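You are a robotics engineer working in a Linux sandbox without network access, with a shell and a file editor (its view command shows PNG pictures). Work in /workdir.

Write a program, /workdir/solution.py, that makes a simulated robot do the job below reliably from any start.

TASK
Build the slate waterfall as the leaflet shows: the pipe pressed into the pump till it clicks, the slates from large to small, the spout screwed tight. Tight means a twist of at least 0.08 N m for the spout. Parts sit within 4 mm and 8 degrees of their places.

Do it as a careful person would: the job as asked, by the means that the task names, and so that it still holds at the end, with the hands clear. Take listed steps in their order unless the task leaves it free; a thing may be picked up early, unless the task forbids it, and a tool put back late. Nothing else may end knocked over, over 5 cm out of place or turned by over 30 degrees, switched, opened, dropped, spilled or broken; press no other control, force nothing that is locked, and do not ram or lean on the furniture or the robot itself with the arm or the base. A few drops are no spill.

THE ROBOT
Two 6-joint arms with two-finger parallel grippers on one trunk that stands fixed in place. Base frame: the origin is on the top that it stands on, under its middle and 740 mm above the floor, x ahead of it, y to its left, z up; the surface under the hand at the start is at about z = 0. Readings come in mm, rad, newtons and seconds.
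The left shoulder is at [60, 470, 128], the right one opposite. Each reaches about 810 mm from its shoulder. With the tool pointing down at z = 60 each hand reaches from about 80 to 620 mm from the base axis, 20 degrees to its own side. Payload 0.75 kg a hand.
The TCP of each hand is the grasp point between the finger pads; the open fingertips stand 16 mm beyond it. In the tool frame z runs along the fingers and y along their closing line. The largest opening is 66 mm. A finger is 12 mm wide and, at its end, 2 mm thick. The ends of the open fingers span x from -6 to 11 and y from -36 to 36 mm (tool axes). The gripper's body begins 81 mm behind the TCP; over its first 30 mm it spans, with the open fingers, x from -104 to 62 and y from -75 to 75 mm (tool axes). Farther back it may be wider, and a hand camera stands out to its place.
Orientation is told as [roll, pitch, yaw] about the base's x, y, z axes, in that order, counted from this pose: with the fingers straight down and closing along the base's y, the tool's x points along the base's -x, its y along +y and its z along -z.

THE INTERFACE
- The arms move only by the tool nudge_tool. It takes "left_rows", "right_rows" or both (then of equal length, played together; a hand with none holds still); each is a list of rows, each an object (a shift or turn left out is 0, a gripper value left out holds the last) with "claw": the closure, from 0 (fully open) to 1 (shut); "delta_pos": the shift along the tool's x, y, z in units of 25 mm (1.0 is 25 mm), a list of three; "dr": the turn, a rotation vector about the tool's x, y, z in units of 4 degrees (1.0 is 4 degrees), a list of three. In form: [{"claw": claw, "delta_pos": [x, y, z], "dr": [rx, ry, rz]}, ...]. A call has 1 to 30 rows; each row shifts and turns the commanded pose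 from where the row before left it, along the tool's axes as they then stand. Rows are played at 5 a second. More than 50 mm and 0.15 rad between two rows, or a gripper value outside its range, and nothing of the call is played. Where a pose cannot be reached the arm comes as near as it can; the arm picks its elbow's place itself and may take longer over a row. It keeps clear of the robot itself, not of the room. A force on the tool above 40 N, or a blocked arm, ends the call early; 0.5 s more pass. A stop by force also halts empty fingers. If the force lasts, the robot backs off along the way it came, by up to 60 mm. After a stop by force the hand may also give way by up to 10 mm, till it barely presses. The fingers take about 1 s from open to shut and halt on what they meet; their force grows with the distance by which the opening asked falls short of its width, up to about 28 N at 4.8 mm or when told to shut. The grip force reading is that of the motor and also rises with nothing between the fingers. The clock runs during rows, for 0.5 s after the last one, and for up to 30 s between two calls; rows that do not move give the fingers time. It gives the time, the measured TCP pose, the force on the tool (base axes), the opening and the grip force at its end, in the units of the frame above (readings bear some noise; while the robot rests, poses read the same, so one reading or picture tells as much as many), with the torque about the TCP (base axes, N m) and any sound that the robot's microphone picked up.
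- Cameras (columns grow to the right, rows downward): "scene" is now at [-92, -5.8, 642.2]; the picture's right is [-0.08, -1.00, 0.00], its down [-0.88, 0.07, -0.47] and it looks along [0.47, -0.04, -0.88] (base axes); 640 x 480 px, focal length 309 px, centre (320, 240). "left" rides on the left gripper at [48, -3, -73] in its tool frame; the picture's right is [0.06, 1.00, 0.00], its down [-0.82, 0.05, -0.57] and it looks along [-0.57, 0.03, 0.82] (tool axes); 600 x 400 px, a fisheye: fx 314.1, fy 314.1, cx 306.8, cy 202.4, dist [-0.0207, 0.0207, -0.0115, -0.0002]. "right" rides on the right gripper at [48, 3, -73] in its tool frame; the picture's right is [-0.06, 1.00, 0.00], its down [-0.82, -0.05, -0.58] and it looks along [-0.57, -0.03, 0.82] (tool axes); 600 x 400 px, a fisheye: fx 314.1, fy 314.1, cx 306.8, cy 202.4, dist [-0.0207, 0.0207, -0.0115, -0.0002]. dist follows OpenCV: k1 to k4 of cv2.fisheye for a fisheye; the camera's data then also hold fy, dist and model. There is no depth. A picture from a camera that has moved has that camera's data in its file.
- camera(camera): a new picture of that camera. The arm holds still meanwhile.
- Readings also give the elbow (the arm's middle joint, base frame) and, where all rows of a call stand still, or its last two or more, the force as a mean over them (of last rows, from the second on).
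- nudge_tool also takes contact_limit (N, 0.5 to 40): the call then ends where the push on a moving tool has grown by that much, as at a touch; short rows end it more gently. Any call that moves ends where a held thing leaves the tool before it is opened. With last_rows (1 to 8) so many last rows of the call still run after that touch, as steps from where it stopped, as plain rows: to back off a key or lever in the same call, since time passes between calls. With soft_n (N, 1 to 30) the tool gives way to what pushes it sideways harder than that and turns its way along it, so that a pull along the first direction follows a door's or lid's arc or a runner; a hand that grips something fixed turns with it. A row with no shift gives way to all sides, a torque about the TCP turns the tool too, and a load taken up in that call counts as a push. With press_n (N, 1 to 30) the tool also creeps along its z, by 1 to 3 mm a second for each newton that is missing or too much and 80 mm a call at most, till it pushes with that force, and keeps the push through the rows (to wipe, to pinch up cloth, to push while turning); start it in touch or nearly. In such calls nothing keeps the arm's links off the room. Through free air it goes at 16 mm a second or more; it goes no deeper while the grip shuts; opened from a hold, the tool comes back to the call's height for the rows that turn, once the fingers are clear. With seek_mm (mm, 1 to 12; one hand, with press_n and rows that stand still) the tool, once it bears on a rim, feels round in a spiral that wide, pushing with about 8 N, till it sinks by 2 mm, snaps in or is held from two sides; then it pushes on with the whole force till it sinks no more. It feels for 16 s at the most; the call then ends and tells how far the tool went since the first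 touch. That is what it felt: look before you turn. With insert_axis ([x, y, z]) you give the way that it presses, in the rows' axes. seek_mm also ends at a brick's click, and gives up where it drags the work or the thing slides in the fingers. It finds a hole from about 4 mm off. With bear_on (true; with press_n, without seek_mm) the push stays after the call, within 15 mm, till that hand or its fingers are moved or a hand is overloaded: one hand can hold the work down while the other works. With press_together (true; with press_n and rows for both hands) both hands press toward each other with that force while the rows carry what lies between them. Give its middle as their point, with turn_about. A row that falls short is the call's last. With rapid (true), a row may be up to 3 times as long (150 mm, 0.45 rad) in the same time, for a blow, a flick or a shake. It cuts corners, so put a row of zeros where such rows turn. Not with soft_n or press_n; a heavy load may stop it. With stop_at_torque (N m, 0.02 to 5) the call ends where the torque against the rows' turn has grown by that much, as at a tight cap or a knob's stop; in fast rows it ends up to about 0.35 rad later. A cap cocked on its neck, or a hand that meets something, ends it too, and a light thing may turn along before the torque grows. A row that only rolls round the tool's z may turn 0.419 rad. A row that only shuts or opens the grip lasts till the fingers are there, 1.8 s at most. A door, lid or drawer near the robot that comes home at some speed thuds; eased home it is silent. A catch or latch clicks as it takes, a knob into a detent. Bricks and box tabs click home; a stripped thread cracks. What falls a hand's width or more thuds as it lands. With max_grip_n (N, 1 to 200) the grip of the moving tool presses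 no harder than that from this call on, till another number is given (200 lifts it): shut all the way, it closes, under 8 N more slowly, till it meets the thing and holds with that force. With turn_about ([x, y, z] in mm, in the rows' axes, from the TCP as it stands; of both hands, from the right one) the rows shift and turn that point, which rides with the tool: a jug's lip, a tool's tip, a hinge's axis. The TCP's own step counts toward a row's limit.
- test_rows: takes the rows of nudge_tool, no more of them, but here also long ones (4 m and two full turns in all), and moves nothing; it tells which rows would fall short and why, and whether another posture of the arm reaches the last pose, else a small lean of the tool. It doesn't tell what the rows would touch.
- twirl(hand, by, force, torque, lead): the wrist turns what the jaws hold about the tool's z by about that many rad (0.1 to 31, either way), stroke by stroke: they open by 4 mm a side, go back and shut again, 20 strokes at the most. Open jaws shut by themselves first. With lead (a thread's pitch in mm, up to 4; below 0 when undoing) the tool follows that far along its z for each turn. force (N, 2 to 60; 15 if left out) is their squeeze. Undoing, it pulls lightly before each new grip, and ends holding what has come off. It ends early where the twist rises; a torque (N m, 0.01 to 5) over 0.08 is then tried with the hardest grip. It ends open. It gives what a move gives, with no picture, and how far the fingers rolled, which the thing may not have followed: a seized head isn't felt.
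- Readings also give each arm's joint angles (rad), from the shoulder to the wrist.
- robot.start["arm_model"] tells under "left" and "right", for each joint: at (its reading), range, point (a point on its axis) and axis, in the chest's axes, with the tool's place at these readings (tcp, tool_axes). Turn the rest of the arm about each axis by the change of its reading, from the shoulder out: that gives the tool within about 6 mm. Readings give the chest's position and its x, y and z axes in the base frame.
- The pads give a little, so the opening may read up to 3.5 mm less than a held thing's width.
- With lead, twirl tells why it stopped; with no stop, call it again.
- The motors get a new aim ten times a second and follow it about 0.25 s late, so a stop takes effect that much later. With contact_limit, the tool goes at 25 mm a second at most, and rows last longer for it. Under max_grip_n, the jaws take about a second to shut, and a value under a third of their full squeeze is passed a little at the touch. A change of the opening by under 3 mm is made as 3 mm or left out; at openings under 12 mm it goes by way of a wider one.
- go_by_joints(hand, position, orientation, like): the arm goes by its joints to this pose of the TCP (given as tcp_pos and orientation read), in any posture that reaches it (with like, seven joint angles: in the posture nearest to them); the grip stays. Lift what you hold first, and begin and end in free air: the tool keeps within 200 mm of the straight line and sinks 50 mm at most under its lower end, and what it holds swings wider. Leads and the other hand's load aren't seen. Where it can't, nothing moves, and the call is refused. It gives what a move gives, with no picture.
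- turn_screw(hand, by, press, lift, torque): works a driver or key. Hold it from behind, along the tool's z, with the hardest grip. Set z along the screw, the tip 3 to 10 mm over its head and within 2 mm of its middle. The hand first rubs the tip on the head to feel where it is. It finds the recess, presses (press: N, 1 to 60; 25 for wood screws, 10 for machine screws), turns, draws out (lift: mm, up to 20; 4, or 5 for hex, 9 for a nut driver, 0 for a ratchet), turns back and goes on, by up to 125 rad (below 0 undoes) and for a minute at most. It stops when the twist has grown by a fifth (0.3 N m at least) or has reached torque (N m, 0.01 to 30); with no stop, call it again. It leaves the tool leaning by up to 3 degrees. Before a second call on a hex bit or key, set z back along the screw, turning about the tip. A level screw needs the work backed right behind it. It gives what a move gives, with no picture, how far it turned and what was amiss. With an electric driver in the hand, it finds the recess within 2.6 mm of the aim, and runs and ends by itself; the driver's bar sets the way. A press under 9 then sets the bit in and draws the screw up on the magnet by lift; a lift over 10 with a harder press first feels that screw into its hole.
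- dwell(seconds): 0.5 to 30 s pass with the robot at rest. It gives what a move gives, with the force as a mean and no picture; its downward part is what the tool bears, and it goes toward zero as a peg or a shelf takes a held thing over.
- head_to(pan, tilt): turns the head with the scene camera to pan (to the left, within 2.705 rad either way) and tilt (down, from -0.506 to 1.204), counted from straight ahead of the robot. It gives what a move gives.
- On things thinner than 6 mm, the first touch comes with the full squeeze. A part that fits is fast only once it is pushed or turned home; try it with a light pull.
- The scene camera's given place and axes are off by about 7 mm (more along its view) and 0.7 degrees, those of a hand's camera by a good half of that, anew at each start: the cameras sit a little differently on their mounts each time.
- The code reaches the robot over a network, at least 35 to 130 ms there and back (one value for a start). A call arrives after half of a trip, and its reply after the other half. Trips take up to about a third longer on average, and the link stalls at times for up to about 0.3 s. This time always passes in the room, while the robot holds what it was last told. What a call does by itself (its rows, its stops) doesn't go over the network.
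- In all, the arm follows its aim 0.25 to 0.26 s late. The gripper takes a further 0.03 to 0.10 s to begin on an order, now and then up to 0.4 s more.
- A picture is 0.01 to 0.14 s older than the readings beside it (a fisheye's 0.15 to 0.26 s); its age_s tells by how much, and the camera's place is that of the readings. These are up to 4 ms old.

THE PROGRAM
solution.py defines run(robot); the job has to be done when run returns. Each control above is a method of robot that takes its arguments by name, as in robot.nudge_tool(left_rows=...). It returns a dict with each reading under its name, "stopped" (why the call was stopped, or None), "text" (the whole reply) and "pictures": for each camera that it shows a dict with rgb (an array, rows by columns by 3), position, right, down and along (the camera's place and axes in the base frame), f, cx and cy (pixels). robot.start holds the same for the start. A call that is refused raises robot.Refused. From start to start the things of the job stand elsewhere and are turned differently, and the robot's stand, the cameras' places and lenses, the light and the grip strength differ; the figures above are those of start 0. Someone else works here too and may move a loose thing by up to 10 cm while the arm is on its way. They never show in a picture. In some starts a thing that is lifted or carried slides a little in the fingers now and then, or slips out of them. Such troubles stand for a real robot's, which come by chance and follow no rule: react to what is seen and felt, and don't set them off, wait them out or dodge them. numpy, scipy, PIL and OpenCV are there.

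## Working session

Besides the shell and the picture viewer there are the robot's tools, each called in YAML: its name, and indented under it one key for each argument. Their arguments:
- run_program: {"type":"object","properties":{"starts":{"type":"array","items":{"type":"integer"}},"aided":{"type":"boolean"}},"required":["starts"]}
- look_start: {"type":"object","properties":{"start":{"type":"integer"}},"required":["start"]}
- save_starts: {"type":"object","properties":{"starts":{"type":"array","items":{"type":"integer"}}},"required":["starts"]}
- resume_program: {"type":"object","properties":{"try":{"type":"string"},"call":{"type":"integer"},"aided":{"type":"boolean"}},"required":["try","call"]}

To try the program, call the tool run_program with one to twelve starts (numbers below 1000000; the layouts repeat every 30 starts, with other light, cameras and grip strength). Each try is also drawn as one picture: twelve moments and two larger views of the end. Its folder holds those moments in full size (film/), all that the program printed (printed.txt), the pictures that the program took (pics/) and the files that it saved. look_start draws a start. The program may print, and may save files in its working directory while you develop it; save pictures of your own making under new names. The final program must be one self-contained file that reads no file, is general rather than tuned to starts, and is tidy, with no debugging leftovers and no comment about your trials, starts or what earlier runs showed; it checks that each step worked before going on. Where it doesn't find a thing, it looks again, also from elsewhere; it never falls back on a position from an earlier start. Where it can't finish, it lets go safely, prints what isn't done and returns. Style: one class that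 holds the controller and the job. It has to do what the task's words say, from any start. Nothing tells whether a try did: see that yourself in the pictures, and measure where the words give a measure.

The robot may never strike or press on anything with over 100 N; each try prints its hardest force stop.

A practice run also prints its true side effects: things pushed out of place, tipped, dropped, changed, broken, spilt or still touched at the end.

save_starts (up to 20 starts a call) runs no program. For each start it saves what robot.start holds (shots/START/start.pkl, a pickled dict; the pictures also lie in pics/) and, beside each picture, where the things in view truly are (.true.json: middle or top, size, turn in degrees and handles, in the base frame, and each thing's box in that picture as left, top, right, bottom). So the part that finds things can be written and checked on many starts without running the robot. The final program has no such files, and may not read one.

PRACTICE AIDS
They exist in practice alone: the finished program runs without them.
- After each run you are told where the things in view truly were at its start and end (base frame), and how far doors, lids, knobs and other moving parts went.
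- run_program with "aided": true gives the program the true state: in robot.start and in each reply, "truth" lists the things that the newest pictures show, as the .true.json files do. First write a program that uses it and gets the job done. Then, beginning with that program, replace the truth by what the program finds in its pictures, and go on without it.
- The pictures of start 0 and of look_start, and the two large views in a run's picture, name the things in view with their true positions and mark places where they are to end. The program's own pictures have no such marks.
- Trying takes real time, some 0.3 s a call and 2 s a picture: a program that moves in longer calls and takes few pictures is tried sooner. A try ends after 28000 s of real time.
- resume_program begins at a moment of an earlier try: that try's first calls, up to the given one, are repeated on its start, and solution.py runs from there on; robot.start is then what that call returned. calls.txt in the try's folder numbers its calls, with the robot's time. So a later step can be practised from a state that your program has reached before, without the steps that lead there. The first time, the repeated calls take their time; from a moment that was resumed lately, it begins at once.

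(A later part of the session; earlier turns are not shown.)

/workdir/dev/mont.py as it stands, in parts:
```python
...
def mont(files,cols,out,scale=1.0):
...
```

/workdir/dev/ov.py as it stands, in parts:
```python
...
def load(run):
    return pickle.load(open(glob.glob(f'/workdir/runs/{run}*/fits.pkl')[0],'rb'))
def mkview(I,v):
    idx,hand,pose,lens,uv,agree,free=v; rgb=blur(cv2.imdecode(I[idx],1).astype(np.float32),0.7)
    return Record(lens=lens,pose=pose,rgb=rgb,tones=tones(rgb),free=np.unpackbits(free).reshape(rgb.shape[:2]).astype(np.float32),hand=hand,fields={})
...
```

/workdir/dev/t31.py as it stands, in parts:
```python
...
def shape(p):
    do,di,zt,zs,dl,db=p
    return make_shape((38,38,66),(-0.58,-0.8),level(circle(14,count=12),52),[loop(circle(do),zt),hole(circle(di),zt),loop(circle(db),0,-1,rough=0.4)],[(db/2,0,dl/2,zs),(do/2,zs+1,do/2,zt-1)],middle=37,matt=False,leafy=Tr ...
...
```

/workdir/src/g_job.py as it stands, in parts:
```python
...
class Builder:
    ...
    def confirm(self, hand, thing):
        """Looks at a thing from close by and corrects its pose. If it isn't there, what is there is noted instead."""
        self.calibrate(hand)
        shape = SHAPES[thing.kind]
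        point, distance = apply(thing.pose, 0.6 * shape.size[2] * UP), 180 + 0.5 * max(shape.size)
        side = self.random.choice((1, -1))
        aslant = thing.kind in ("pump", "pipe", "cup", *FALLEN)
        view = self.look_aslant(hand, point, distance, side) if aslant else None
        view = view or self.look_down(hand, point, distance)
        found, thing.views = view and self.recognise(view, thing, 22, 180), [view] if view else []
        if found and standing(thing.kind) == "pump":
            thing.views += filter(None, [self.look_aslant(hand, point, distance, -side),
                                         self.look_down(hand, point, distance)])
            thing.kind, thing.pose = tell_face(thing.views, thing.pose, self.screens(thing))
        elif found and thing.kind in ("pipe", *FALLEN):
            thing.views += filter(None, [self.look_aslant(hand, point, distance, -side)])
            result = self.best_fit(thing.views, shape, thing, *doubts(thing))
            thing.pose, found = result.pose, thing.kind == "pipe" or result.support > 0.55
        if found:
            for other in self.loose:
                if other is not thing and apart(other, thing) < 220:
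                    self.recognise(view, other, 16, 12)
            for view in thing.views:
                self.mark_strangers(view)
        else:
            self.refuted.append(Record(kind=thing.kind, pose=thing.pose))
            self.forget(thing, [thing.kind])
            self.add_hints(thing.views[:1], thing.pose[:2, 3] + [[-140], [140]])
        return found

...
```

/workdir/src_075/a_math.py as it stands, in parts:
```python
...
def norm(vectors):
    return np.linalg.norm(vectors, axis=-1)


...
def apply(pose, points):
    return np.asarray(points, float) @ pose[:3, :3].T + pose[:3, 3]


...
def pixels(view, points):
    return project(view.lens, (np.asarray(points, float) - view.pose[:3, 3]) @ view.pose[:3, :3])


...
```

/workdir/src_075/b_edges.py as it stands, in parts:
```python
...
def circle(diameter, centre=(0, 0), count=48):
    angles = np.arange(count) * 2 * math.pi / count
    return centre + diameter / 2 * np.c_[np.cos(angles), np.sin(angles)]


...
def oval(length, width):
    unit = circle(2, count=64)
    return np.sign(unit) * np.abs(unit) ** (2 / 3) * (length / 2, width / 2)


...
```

```bash
cd /workdir; awk '$1>=1488 && $1<=1660' runs/076_start327/log.txt | cut -c1-200 | head -50; echo; awk '$1>=1385 && $1<=1440' runs/076_start325/log.txt | cut -c1-220; echo;  awk '$1>=1330' runs/076_start326/log.txt | grep -v "steps\|stroke" | cut -c1-170 | grep -v "pipe\|deck"
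```

```text
1491 measure -> pipe seen True #890 sup 0.77 rel (-0.5 -0.2 26.1 y-29.6 t0.3)
1491 measure -> deck seen True #909 sup 0.92 rel (0.4 0.3 45.5 y0.4 t0.3)
1491 measure -> smallest slate seen True #920 sup 0.93 rel (-0.4 0.8 163.5 y88.8 t1.0)
1491 inspect -> right basin (240.9 -27.9 0.1 y-2.6 t0.0) true waterfall basin [247.0, -31.0, 28.0] y-3
1491 review -> None
1491 install ======== spout
1498 confirm -> True right spout (365.9 -491.4 0.0 y0.0 t0.0) 1.94 #931
1498 pick spout right lean 24 w 25 cost 0.6 from (365.9 -491.4 0.0 y-60.0 t0.0) to (241.1 -27.4 180.0 y72.4 t0.0)
1507 closely spout joint #933 0.87 alone #935 0.89  moved [-0.8  0.   1.3] [0. 0. 0.]
1514 steps 50:-1.1,0.1,-0.4|2 40:-1.1,0.1,-0.6|3 32:-0.4,0.4,-0.5|2 25:0.1,0.7,-0.5|2 19:0.2,0.2,-0.0|2 14:0.3,-0.2,-0.4|2 10:0.4,0.1,-0.2|3
1519 REPLY nudge_tool stopped in row 9 (right hand): the held thing left the tool; the commanded pose is now the measured one ['heard: thud']
1519 TROUBLE in pick the right arm was stopped: stopped in row 9 (right hand): the held thing left the tool; the commanded pose is now the measured one
1519 recover 
1528 install ======== spout
1540 confirm -> False right fallen spout (424.5 -449.5 0.0 y39.8 t0.0) 1.54 #958
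1544 confirm -> True right spout (418.3 -458.0 0.0 y0.0 t0.0) 1.50 #959
1544 pick spout right lean 10 w 25 cost 1.0 from (418.3 -458.0 0.0 y0.0 t0.0) to (241.1 -27.4 180.0 y72.4 t0.0)
1552 closely spout joint #961 0.38 alone #962 0.42  moved [ 0.4 -0.   1.1] [0. 0. 0.]
1559 steps 48:-0.7,0.1,-0.7|2 38:-0.4,0.0,-0.7|2 30:0.1,-0.0,-0.5|2 23:0.5,-0.2,0.0|1 17:0.2,-0.1,-0.5|2 12:-1.0,-0.1,-0.9|2 8:-0.9,0.2,-0.0|2
1565 check_hold -> ASKEW #986 sup 0.00 moved [0. 0. 0.] [0. 0. 0.] at (418.9 -457.6 99.2 y-0.1 t0.2) w25.8
1565 pick -> width 25.8
1565 place right
1573 check_hold -> ASKEW #1009 sup 0.00 moved [0. 0. 0.] [0. 0. 0.] at (240.4 -27.0 207.9 y72.6 t0.1) w25.8
1573 TROUBLE in place the spout lies askew in the fingers
1573 recover 
1575 put_down (75.0 -175.0 0.0 y90.0 t0.0)
1582 check_hold -> ASKEW #1032 sup 0.00 moved [0. 0. 0.] [0. 0. 0.] at (74.2 -175.7 98.0 y89.7 t0.4) w25.8
1589 lower -> CONTACT 20:0.2,-0.9,-0.7|0 12:-0.2,-0.9,-0.9|2 6:0.2,-0.8,-0.1|2 2:0.4,-0.1,-0.2|2 -1:-0.0,0.0,1.6|10 -4:1.0,1.7,2.5|15
1594 install ======== spout
1598 confirm -> True right spout (74.9 -174.6 0.0 y90.0 t0.0) 1.54 #1033
1625 measure -> pipe seen True #1039 sup 0.81 rel (-0.5 -0.2 25.9 y-29.6 t0.1)
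1625 measure -> deck seen True #1058 sup 0.86 rel (0.3 -0.2 45.1 y0.1 t0.3)
1625 measure -> smallest slate seen True #1069 sup 0.87 rel (-0.7 0.3 163.2 y91.0 t1.1)
1625 inspect -> left basin (241.7 -29.8 0.0 y-3.2 t0.0) true waterfall basin [247.0, -31.0, 28.0] y-3
1631 confirm -> False left spout (74.9 -174.6 0.0 y90.0 t0.0) 1.54 #1080
1641 confirm -> False left spout (485.3 543.2 0.0 y0.0 t0.0) 0.55 #1081
1644 confirm -> False left spout (576.8 548.1 0.0 y0.0 t0.0) 0.54 #1082
1648 confirm -> False left spout (458.3 550.2 0.0 y0.0 t0.0) 0.50 #1083
1660 survey -> leaflets [array([496.7,   6.4]), array([ 514.3, -866.2]), array([324.9, 910.4])] spout(68,-169)0.64

1390 steps 49:1.0,-1.3,-0.9|1 39:-0.6,0.1,-1.6|0 31:-0.1,-0.5,-0.3|2 24:0.5,0.1,0.3|2 18:0.3,0.5,-0.3|2 13:-0.2,-0.2,-0.3|2 9:0.0,0.6,-0.6|2
1396 check_hold -> #991 sup 0.72 moved [ 0.4  0.  -0. ] [-0.   0.  -1.6] at (139.4 -136.1 98.6 y151.8 t0.5) w43.4
1396 pick -> width 43.4
1396 place right
1404 check_hold -> #996 sup 0.82 moved [ 0.3  0.1 -5.1] [1.1 0.1 0.1] at (349.0 82.3 201.1 y103.5 t1.0) w43.2
1404 fit#997 check_guide basin sup 0.94 seen 0.15 n32 moved [ 0.5 -0.   0.1] [0.  0.  0.1]
1404 fit#998 check_guide pipe sup 0.76 seen 0.31 n33 moved [ 0.1 -0.1  0. ] [0. 0. 0.]
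1408 lower -> 198:-0.6,0.4,-4.1|2 192:0.8,-0.2,-3.2|2 187:1.4,-0.7,-1.6|1 183:0.0,-0.5,-2.0|1 180:-0.3,-0.3,-1.0|-0
1411 enter -> True after 4 steps: 179:1.8,-0.2,-1.3|-0 176:-0.0,-0.7,-1.8|1 172:-0.3,-0.5,-1.2|1 170:-1.0,-0.2,-3.8|-1
1414 REPLY nudge_tool stopped in row 1 (right hand): the held thing left the tool; the commanded pose is now the measured one []
1414 TROUBLE in lower the right arm was stopped: stopped in row 1 (right hand): the held thing left the tool; the commanded pose is now the measured one
1414 recover 
1414 steps 162:0.4,0.3,0.6|0 157:0.2,0.5,0.9|0
1434 install ======== small slate
1438 confirm -> False left small slate (172.1 70.8 0.0 y9.0 t0.0) 0.56 #999

1334 lower -> CONTACT 164:-0.2,-0.4,-0.3|1 161:0.2,0.1,1.0|4 158:0.8,0.7,4.0|12
1334 insert -> True rel (0.8 0.6 -1.0 y0.2 t0.6)
1350 measure -> smallest slate seen True #836 sup 0.79 rel (4.1 -1.7 163.3 y-91.0 t0.8)
1350 inspect -> right basin (319.5 -13.4 0.0 y89.5 t0.0) true waterfall basin [305.0, -10.0, 28.0] y-90
1350 review -> None
1350 install ======== spout
1357 confirm -> True right spout (385.5 -455.6 0.0 y0.0 t0.0) 1.91 #847
1357 pick spout right lean 24 w 25 cost 0.6 from (385.5 -455.6 0.0 y-45.0 t0.0) to (321.5 -9.5 180.0 y59.5 t0.0)
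1366 closely spout joint #849 0.87 alone #851 0.87  moved [-0.4 -0.1  0.4] [0. 0. 0.]
1380 check_hold -> #852 sup 0.87 moved [ 0.   0.3 -0.4] [-0.1 -0.   0. ] at (384.2 -456.3 100.1 y-45.5 t0.2) w23.9
1380 pick -> width 23.9
1380 place right
1388 check_hold -> #853 sup 0.83 moved [ 0. -0. -0.] [ 0.  0. -0.] at (322.1 -7.7 207.2 y59.5 t0.3) w23.9
1388 fit#854 check_guide basin sup 0.92 seen 0.17 n36 moved [-0.1  0.1  0. ] [ 0.  0. -0.]
1392 lower -> 208:-0.1,0.0,-3.3|2 202:-0.5,-0.7,-1.7|2 197:0.9,-1.6,-1.8|2 193:-0.7,-0.7,-2.4|1 190:-0.1,0.1,-1.2|0
1398 lower -> CONTACT 178:0.1,0.5,2.3|6 175:1.1,1.5,5.2|10
1398 insert -> True rel (1.9 -0.2 7.2 y0.1 t0.7)
1414 measure -> smallest slate seen True #873 sup 0.85 rel (4.5 -1.4 162.8 y-80.8 t1.1)
1414 measure -> spout seen True #888 sup 0.87 rel (5.1 -2.4 180.8 y-30.0 t1.5)
1414 inspect -> right basin (319.5 -13.3 -0.1 y89.5 t0.0) true waterfall basin [305.0, -10.0, 28.0] y-90
1414 review -> None
1414 plan_regrip -> right lean 24 w 25 cost 4.4 from (322.0 -8.2 180.8 y59.5 t1.5) to False
1422 closely spout joint #890 0.41 alone #891 0.87 ALONE moved [-1.1  0.3 -0.4] [0. 0. 0.]
1739 tighten -> True
1752 measure -> smallest slate seen True #912 sup 0.60 rel (0.4 -0.2 161.0 y-66.7 t0.3)
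1752 measure -> spout seen True #922 sup 0.89 rel (-0.1 -0.5 175.3 y-30.0 t0.4)
1752 inspect -> right basin (319.3 -13.4 0.0 y89.5 t0.0) true waterfall basin [305.0, -10.0, 28.0] y-90
1752 review -> None
1765 measure -> smallest slate seen True #944 sup 0.68 rel (-0.4 0.1 162.3 y-77.8 t0.8)
1765 measure -> spout seen True #956 sup 0.85 rel (0.2 -0.1 175.2 y-30.0 t0.3)
1765 inspect -> right basin (319.5 -13.5 0.1 y89.4 t0.0) true waterfall basin [305.0, -10.0, 28.0] y-90
1778 measure -> smallest slate seen True #977 sup 0.72 rel (-0.7 0.1 162.8 y-76.7 t0.9)
1778 measure -> spout seen True #989 sup 0.87 rel (-0.1 -0.4 175.2 y-30.0 t0.3)
1778 inspect -> right basin (319.4 -13.1 -0.0 y89.6 t0.0) true waterfall basin [305.0, -10.0, 28.0] y-90
1778 review -> FAULT sits off its place
1778 turn_back (319.3 -13.8 162.7 y12.8 t0.9)
1778 plan_regrip -> right lean 24 w 40 cost 1.1 from (319.3 -13.8 162.7 y12.8 t0.9) to False
1784 closely smallest slate joint #993 0.85 alone #994 0.80  moved [ 0.1  0.1 -0.1] [-0.   0.  -2.7]
1802 turn_back -> 
1817 measure -> smallest slate seen True #1011 sup 0.73 rel (1.2 0.4 162.0 y-98.4 t0.9)
1817 measure -> spout seen True #1026 sup 0.87 rel (0.2 -0.2 175.1 y-30.0 t0.3)
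1817 inspect -> right basin (319.6 -13.2 -0.0 y89.5 t0.0) true waterfall basin [305.0, -10.0, 28.0] y-90
1829 measure -> smallest slate seen True #1045 sup 0.67 rel (0.8 0.0 162.6 y-94.1 t1.2)
1829 measure -> spout seen True #1058 sup 0.88 rel (-0.1 -0.4 175.4 y-30.0 t0.1)
1829 inspect -> right basin (319.4 -13.2 0.0 y89.5 t0.0) true waterfall basin [305.0, -10.0, 28.0] y-90
1829 review -> None
1829 recover 
```

```bash
cd /workdir/dev; python3 ov.py 076_start326 836 873 912 944 977 993 1011 1045; cp ../view/a.png ../view/b.png; python3 ov.py 076_start327 958 959 962 986 1033 1080
```

```text
(no output)
```

View /workdir/view/b.png

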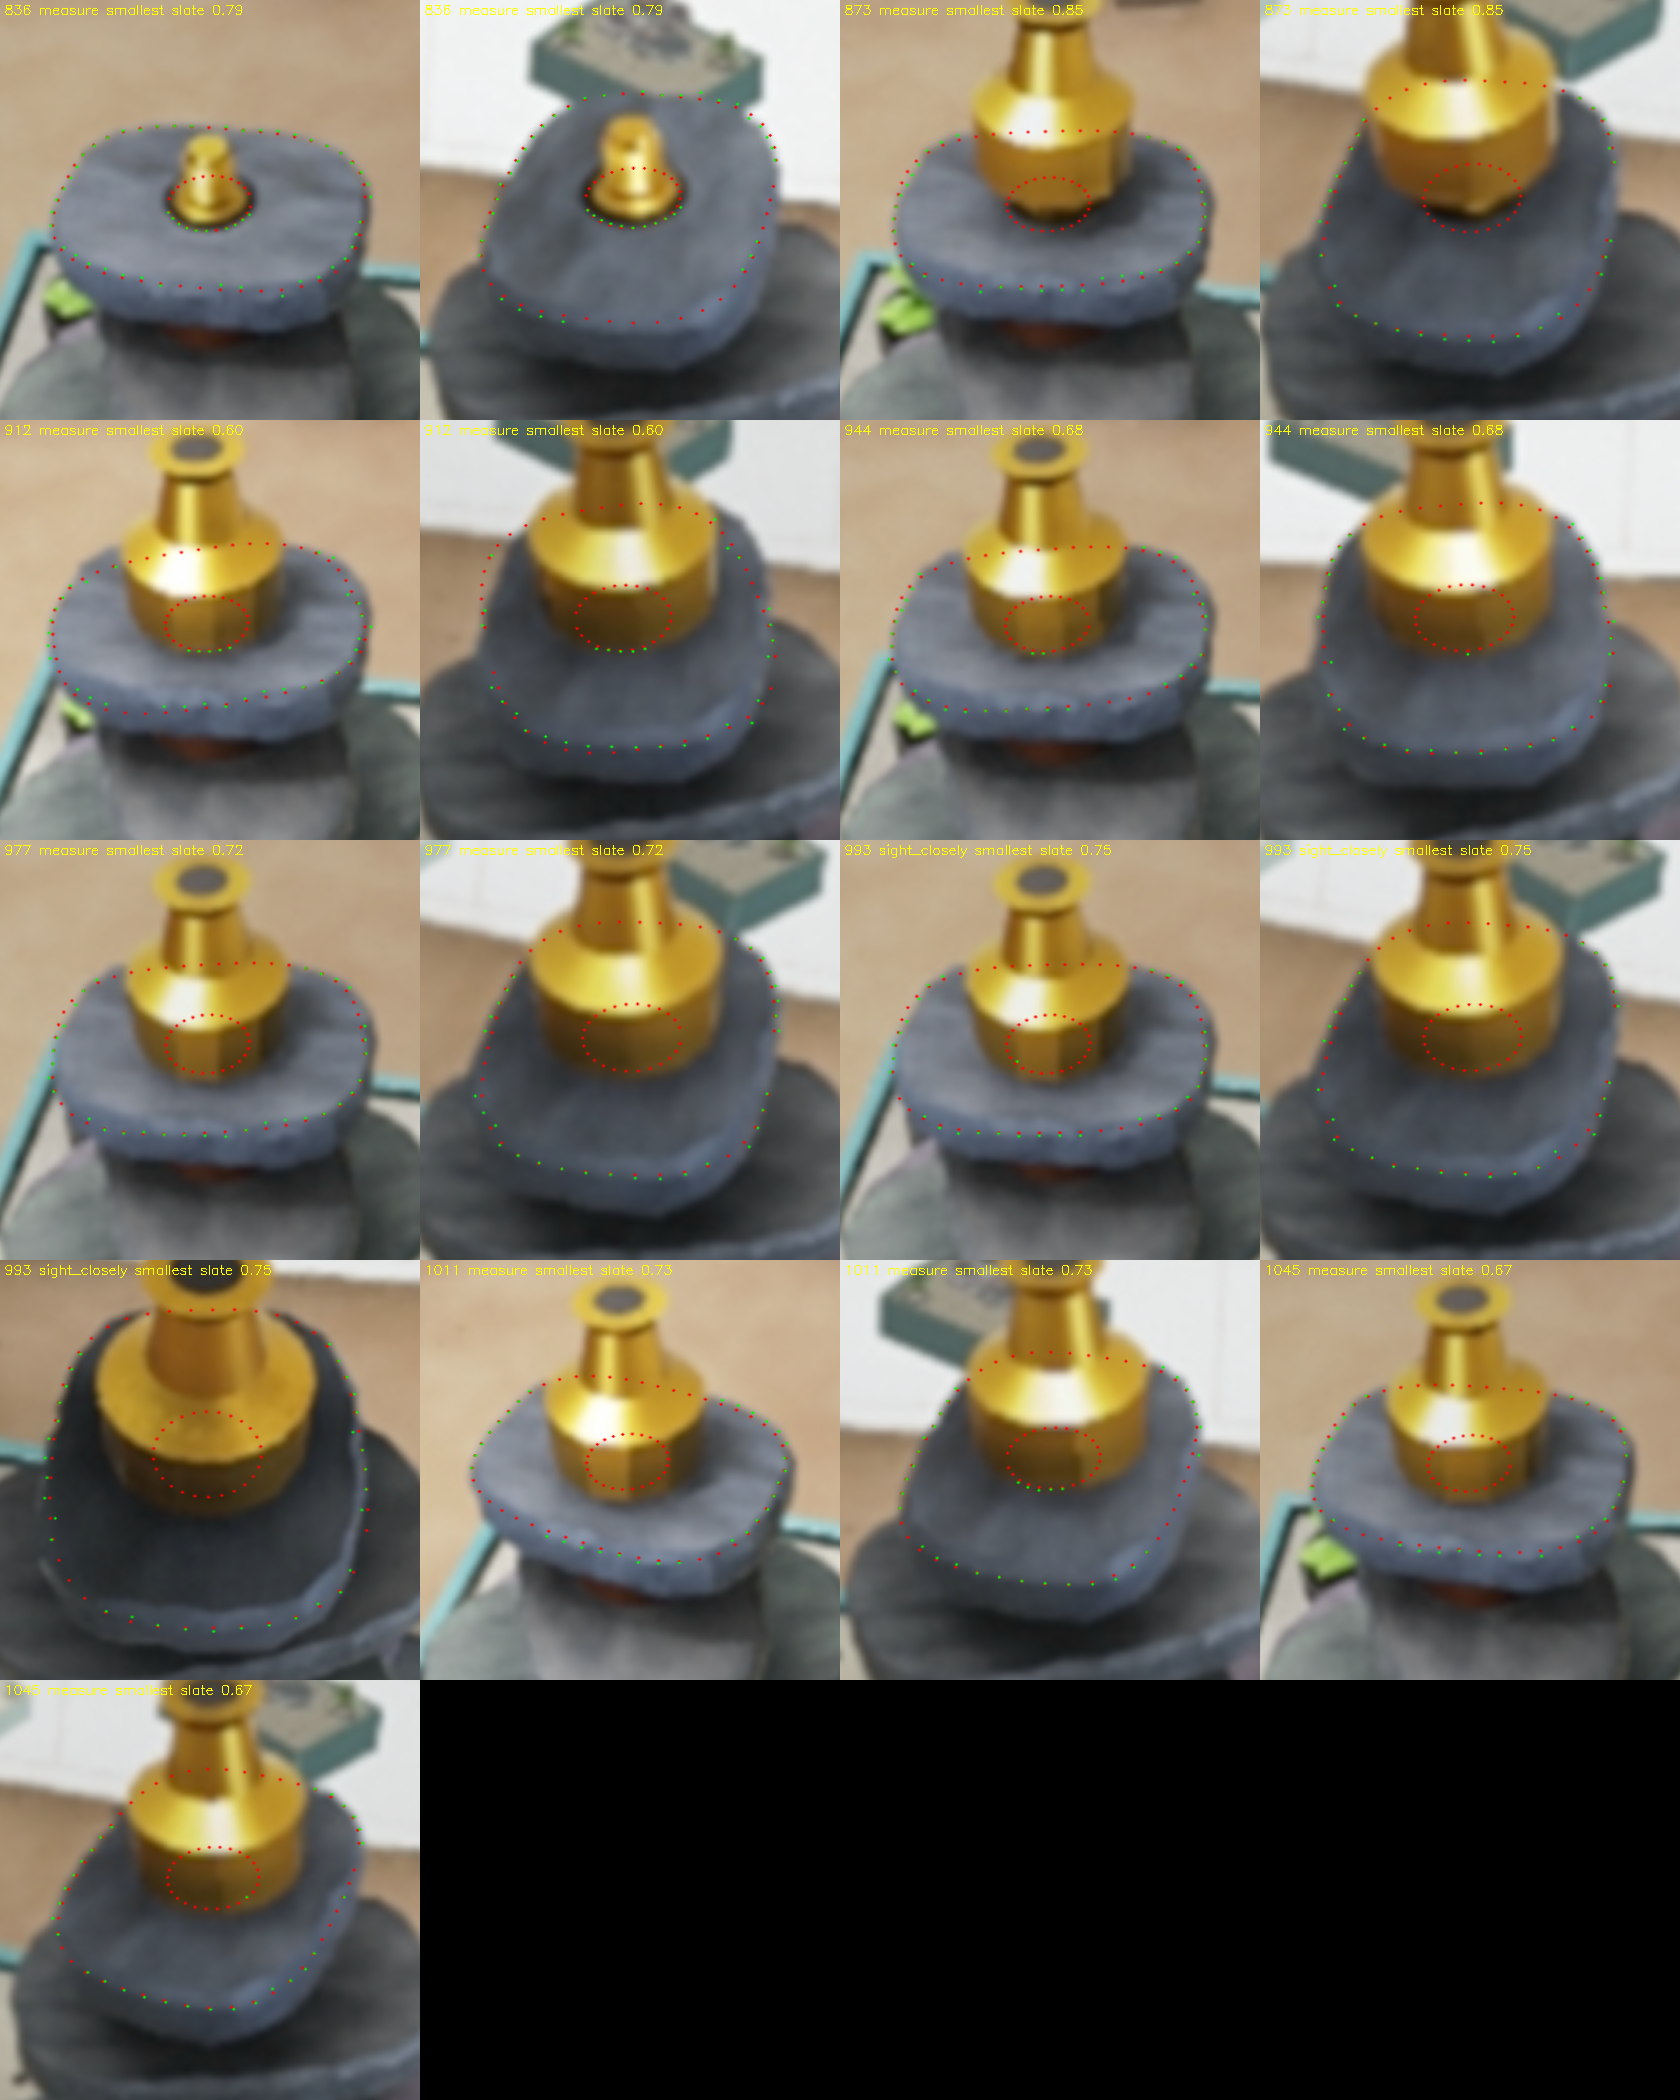

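View /workdir/view/a.png

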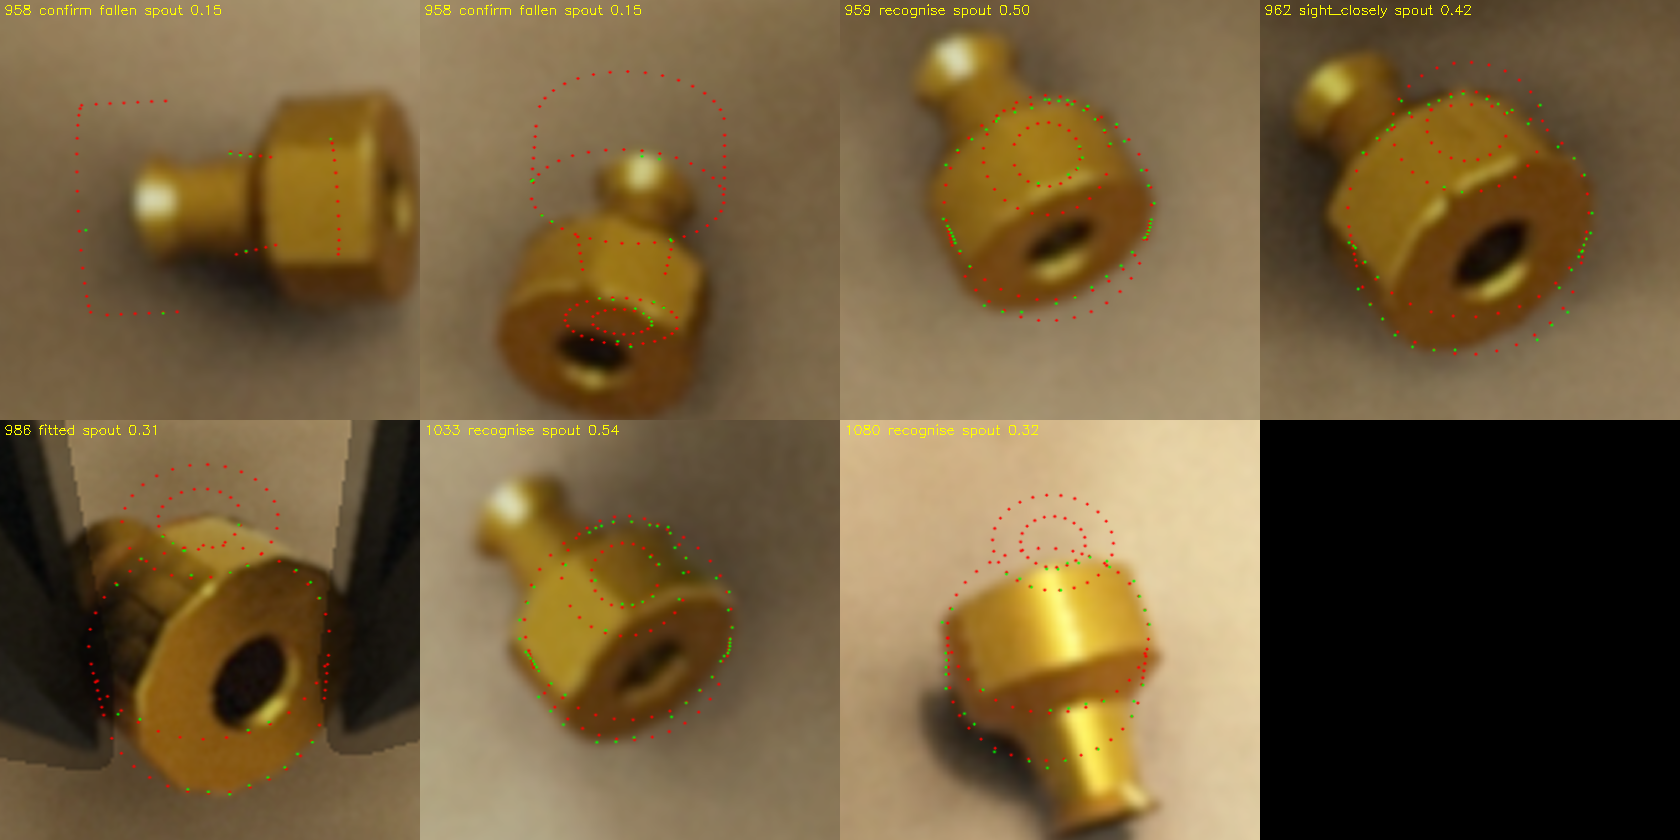

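```bash
cd /workdir; sed -n 1,107p src/f_space.py; grep -n "def tool_axes" -A6 src/a_math.py; cat mkexp; sed -n 1,60p dev/plan.py
```

```text
# ---------------------------------------------------------------- free space
# The arms are rows of balls (x, y, z, radius); everything else is a box or a cylinder, rounded by some radius.

FINGER_BALLS = np.array([(-3.5, 1, 14, 2), (3.5, 1, 14, 2), (0, 2, 6, 6), (0, 4, -6, 8), (0, 7, -22, 12),
                         (0, 10, -42, 17), (0, 12, -62, 22)], float)
HAND_BALLS = np.array([*((x, y, -95, 17) for x in (-10, 12) for y in np.linspace(-60, 60, 6)),
                       *((x, y, -87, 9) for x in (-17, 19) for y in (-69, 69)),
                       (51, 0, -78, 16), (38, 0, -100, 14), (0, 0, -108, 28), (-30, 0, -107, 25), (-56, 0, -116, 26),
                       (-80, 0, -125, 28), (-48, 0, -145, 22), (0, 0, -145, 34), (0, 0, -195, 38)], float)
UNDERSIDE = np.vstack([level(circle(2, count=8), 0), level(circle(1.4, count=4), -0.7), -UP])


def make_box(pose, size, rounding=0.0, cylinder=False):
    """A box, or the cylinder within it, that stands on the origin of `pose`."""
    return Record(frame=inverse(pose @ upright(0, 0, size[2] / 2)), half=np.array(size) / 2 - rounding,
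                  rounding=rounding, cylinder=cylinder)


def make_post(x, y, diameter, top, bottom=0.0, rounding=0.0):
    return make_box(upright(x, y, bottom), (diameter, diameter, top - bottom), rounding, True)


def hand_balls(opening):
    finger = FINGER_BALLS + (0, opening / 2, 0, 0)
    return np.vstack([finger, finger * (1, -1, 1, 1), HAND_BALLS])


def arm_balls(hand, q, balls):
    """The balls of a whole arm (hand's `balls` first) for a stack of true joint vectors."""
    elbow, wrist, tcp, axes = chain(hand, np.atleast_2d(q))
    forearm = wrist[:, None] + (elbow - wrist)[:, None] * np.linspace(0.15, 1, 6)[:, None]
    centres = np.concatenate([tcp[:, None] + np.einsum("nij,kj->nki", axes, balls[:, :3]), forearm], 1)
    return centres, np.r_[balls[:, 3], [38] * 6]


def gaps(centres, radii, boxes):
    """For each ball, its distance from the nearest box."""
    least = np.full(centres.shape[:-1], 1e3)
    for box in boxes:
        local = np.abs(apply(box.frame, centres))
        if box.cylinder:
            local[..., 0], local[..., 1] = norm(local[..., :2]), 0
        beyond = local - box.half
        least = np.minimum(least, norm(np.maximum(beyond, 0)) + np.minimum(beyond.max(-1), 0) - box.rounding)
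    return least - radii


def screened(eye, points, boxes):
    """For each point, whether a box stands between it and the eye."""
    hidden = np.zeros(len(points), bool)
    for box in boxes:
        half = (box.half + 0.8 * box.rounding) * ((0.9, 0.9, 1) if box.cylinder else 1) - 0.5
        start, way = apply(box.frame, eye), (points - eye) @ box.frame[:3, :3].T + 1e-9
        near, far = np.sort([(-half - start) / way, (half - start) / way], axis=0)
        hidden |= np.maximum(near.max(1), 0) < np.minimum(far.min(1), 1)
    return hidden


def boxes_of(thing, in_stand=False):
    kind, pose, size = thing.kind, thing.pose, SHAPES[thing.kind].size
    if kind == "basin":
        return [make_box(pose @ upright(x, y), (length, width, 56)) for side in (-1, 1)
                for x, y, length, width in ((107.5 * side, 0, 5, 160), (0, 77.5 * side, 220, 5))]
    if kind == "deck":
        return [make_box(pose, (208, 148, 6)), make_box(pose, (28, 28, 21), cylinder=True)]
    if kind == "leaflet":
        return [make_box(pose @ make_pose(rotation=turn(1, math.radians(30))) @ upright(75, 0), (150, 428, 310))]
    stand = [make_post(*pose[:2, 3], 62, 30)] if kind == "stand" or kind == "pipe" and in_stand else []
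    rounding = 0.2 * min(size) * (kind in ("cup", "spout", *SLATES))
    return stand if kind == "stand" else [make_box(pose, size, rounding, SHAPES[kind].round), *stand]


def balls_of(kind, pose):
    """Points all over a part, as balls without a radius."""
    size = np.array(SHAPES[kind].size, float)
    steps = [np.linspace(0, side, int(side // 30) + 2) for side in size]
    points = np.stack(np.meshgrid(*steps), -1).reshape(-1, 3) - size * (0.5, 0.5, 0)
    return np.c_[apply(pose, points), np.zeros(len(points))]


FINGER_CORNERS = np.array([(-1, 0, 16), (8, 0, 16), (8, 2.5, 16), (-17, 3, -35), (29, 1, -52), (31, 28, -55),
                           (-22, 7, -81), (31, 40, -75)], float)
FEET = [make_box(upright(0, 0), (96, 96, 50), 20), *(make_post(*SHOULDER[hand][:2], 210, 10) for hand in HANDS)]
FIXTURES = [*FEET, make_post(0, 0, 70, 90), make_box(make_pose((0, 0, 65), turn(1, -0.23)), (46, 46, 560), 18),
            make_post(-110, 0, 140, 720, 540), *(make_post(*SHOULDER[hand][:2], 130, 150) for hand in HANDS)]
# The robot refuses to come this near to its own trunk and shoulders, give or take some 12 mm.
GUARDS = [make_post(0, 0, 124, 120, -50),
          *(make_post(*SHOULDER[hand][:2], *size, -50) for hand in HANDS for size in ((230, 90), (110, 180)))]


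def wall_behind(leaflet_pose):
    return make_box(leaflet_pose @ upright(285, 0), (200, 3000, 1500))


def hide_robot(view, arms):
    """Marks what the robot itself hides in a view."""
    hide(view, prism(circle(98, count=12), 0, 45), 1)
    cube = prism(rectangle(1.6, 1.6), -0.8, 0.8)
    for hand, arm in arms.items():
        hide(view, prism(circle(190, SHOULDER[hand][:2] - (12, 0), 8), 0, 15), 1)
        hide(view, prism(circle(120, SHOULDER[hand][:2], 8), 0, 100), 1)
        if hand != view.hand:
            q = arm.q + joint_errors(arm.q, arm.calibration)
            (centres,), radii = arm_balls(hand, q, hand_balls(arm.opening))
            hide(view, np.vstack([end + 30 * cube for end in (SHOULDER[hand], chain(hand, q)[0])]))
            for centre, radius in zip(centres, radii):
                hide(view, centre + (radius + 5) * cube)
88:def tool_axes(heading, lean=0.0):
89-    """Fingers down, the camera looking toward `heading`; `lean` swings the fingertips that way."""
90-    return turn(2, heading) @ turn(1, -lean) @ TOOL_DOWN
91-
92-
93-def facing(direction):
94-    """Axes whose z points along `direction`."""
#!/bin/bash
# mkexp checkpoint.pkl exp.py
cd /workdir; cat src/[a-z]_*.py dev/hook.py > solution.py
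python3 -c "import sys,zlib,base64; print('BLOB=%r' % base64.b64encode(zlib.compress(open('$1','rb').read())).decode())" >> solution.py
cat dev/$2 >> solution.py; python3 -c "import solution"; echo $1
from lib import *
import json,time
from oracle import guard
def layout(n):
    T={}
    for f in glob.glob('/workdir/shots/%d/pics/*.true.json'%n):
        for t in json.load(open(f))['things']: T[(t['name'],tuple(t['centre']))]=t
    return list(T.values())
LEAF=pickle.load(open('/workdir/dev/leaf.pkl','rb'))
def job(T,n_):
    s=Builder.__new__(Builder); s.random=np.random.default_rng(0)
    s.arms={h:Record(calibration=np.zeros(19),sightings=[],held=None,parked=True,q=PARKED[h],opening=66) for h in HANDS}
    s.leaflets,s.stands,s.hints,s.refuted,s.loose,s.built,s.setbacks=[],[],[],[],[],[],[]; s.sighted_by=None; s.wall=wall_behind(upright(490,0)); s.n=0
    def acc(h,path,op): s.n+=1; return min(guard(h,forward(h,q),op) for q in path)>4
    s.accepted=acc
    s.overviews=[]
    for t in T:
        k=kind(t['name'])
        if k=='basin': s.basin=Record(kind=k,pose=tpose(t),step=None); s.built=[s.basin]
        elif k in KIT: s.loose.append(Record(kind=k,pose=tpose(t)))
        elif k=='leaflet': s.leaflets.append(Record(kind=k,pose=upright(t['centre'][0]-76,t['centre'][1])))
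    s.leaflets=[Record(kind='leaflet',pose=upright(*xy)) for xy in LEAF[n_]]; s.wall=wall_behind(s.leaflets[0].pose)
    return s
import lib; lib.clutter=lambda v: np.zeros((9,9),np.float32)
def cramp(s,p,pose):
    q=s.joints_for(p.hand,pose@p.grip.pose); return guard(p.hand,forward(p.hand,q),p.grip.width+11)
def check(s,name):
    out=[]
    for st in STEPS:
        th=[t for t in s.loose if t.kind==st.kind]
        if th:
            t=th[0]; p=s.plan_direct(t,st); r=None
            if p is None or p.cost>=7: r=s.plan_relay(t,st)
            direct=p is not None and (r is None or p.cost<r.cost+2); b=p if direct else r
            if b is None: out.append("NONE %s(%.0f,%.0f)"%(st.kind,*t.pose[:2,3]))
            else:
                c=(cramp(s,b,b.start),cramp(s,b,b.end))
                if b.cost>7 or min(c)<12: out.append("%s%s(%.0f,%.0f) w%d l%d c%.1f g%.0f/%.0f"%(st.kind,'' if direct else '*',*t.pose[:2,3],b.grip.width,b.grip.lean,b.cost,*c))
            s.loose=[x for x in s.loose if x is not t]
        else: out.append('?'+st.kind[:4])
        s.built.append(Record(kind=st.kind,pose=s.goal(st),step=st))
    print(name,"basin",s.basin.pose[:2,3],"%.0f"%math.degrees(yaw_of(s.basin.pose)),'tests',s.n,'; '.join(out),flush=True)
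if __name__=='__main__':
    for n in map(int,sys.argv[1:]): check(job(layout(n),n),n)
```

```bash
cd /workdir/dev; cat > t63.py <<'E'
from ov import *
ims=[]
for run in sorted(glob.glob('/workdir/runs/07[56]_*')):
    F,I=load(run.split('/')[-1])
    fs=[f for f in (F.values() if isinstance(F,dict) else F) if f['kind']=='smallest slate' and f['who']=='recognise' and f['support']>.7]
    if not fs: continue
    f=min(fs,key=lambda f:norm(f['views'][-1][2][:3,3]-f['pose'][:3,3]))
    V=mkview(I,f['views'][-1])
    g=np.stack(np.meshgrid(np.linspace(-35,35,350),np.linspace(30,-30,300)),-1)
    uv=pixels(V,apply(f['pose'],np.dstack([g,np.full(g.shape[:2],9.5)])))
    im=cv2.remap(np.uint8(np.clip(V.rgb,0,255))[:,:,::-1].copy(),uv[...,0].astype(np.float32),uv[...,1].astype(np.float32),cv2.INTER_CUBIC)
    for x,y in oval(50.5,39): cv2.circle(im,(int(175+5*x),int(150-5*y)),1,(0,0,255),-1)
    cv2.putText(im,run[-3:],(4,14),0,.5,(0,255,255)); ims.append(im)
mont(ims,4,'/workdir/view/a.png')
E
python3 t63.py
```

```text
(no output)
```

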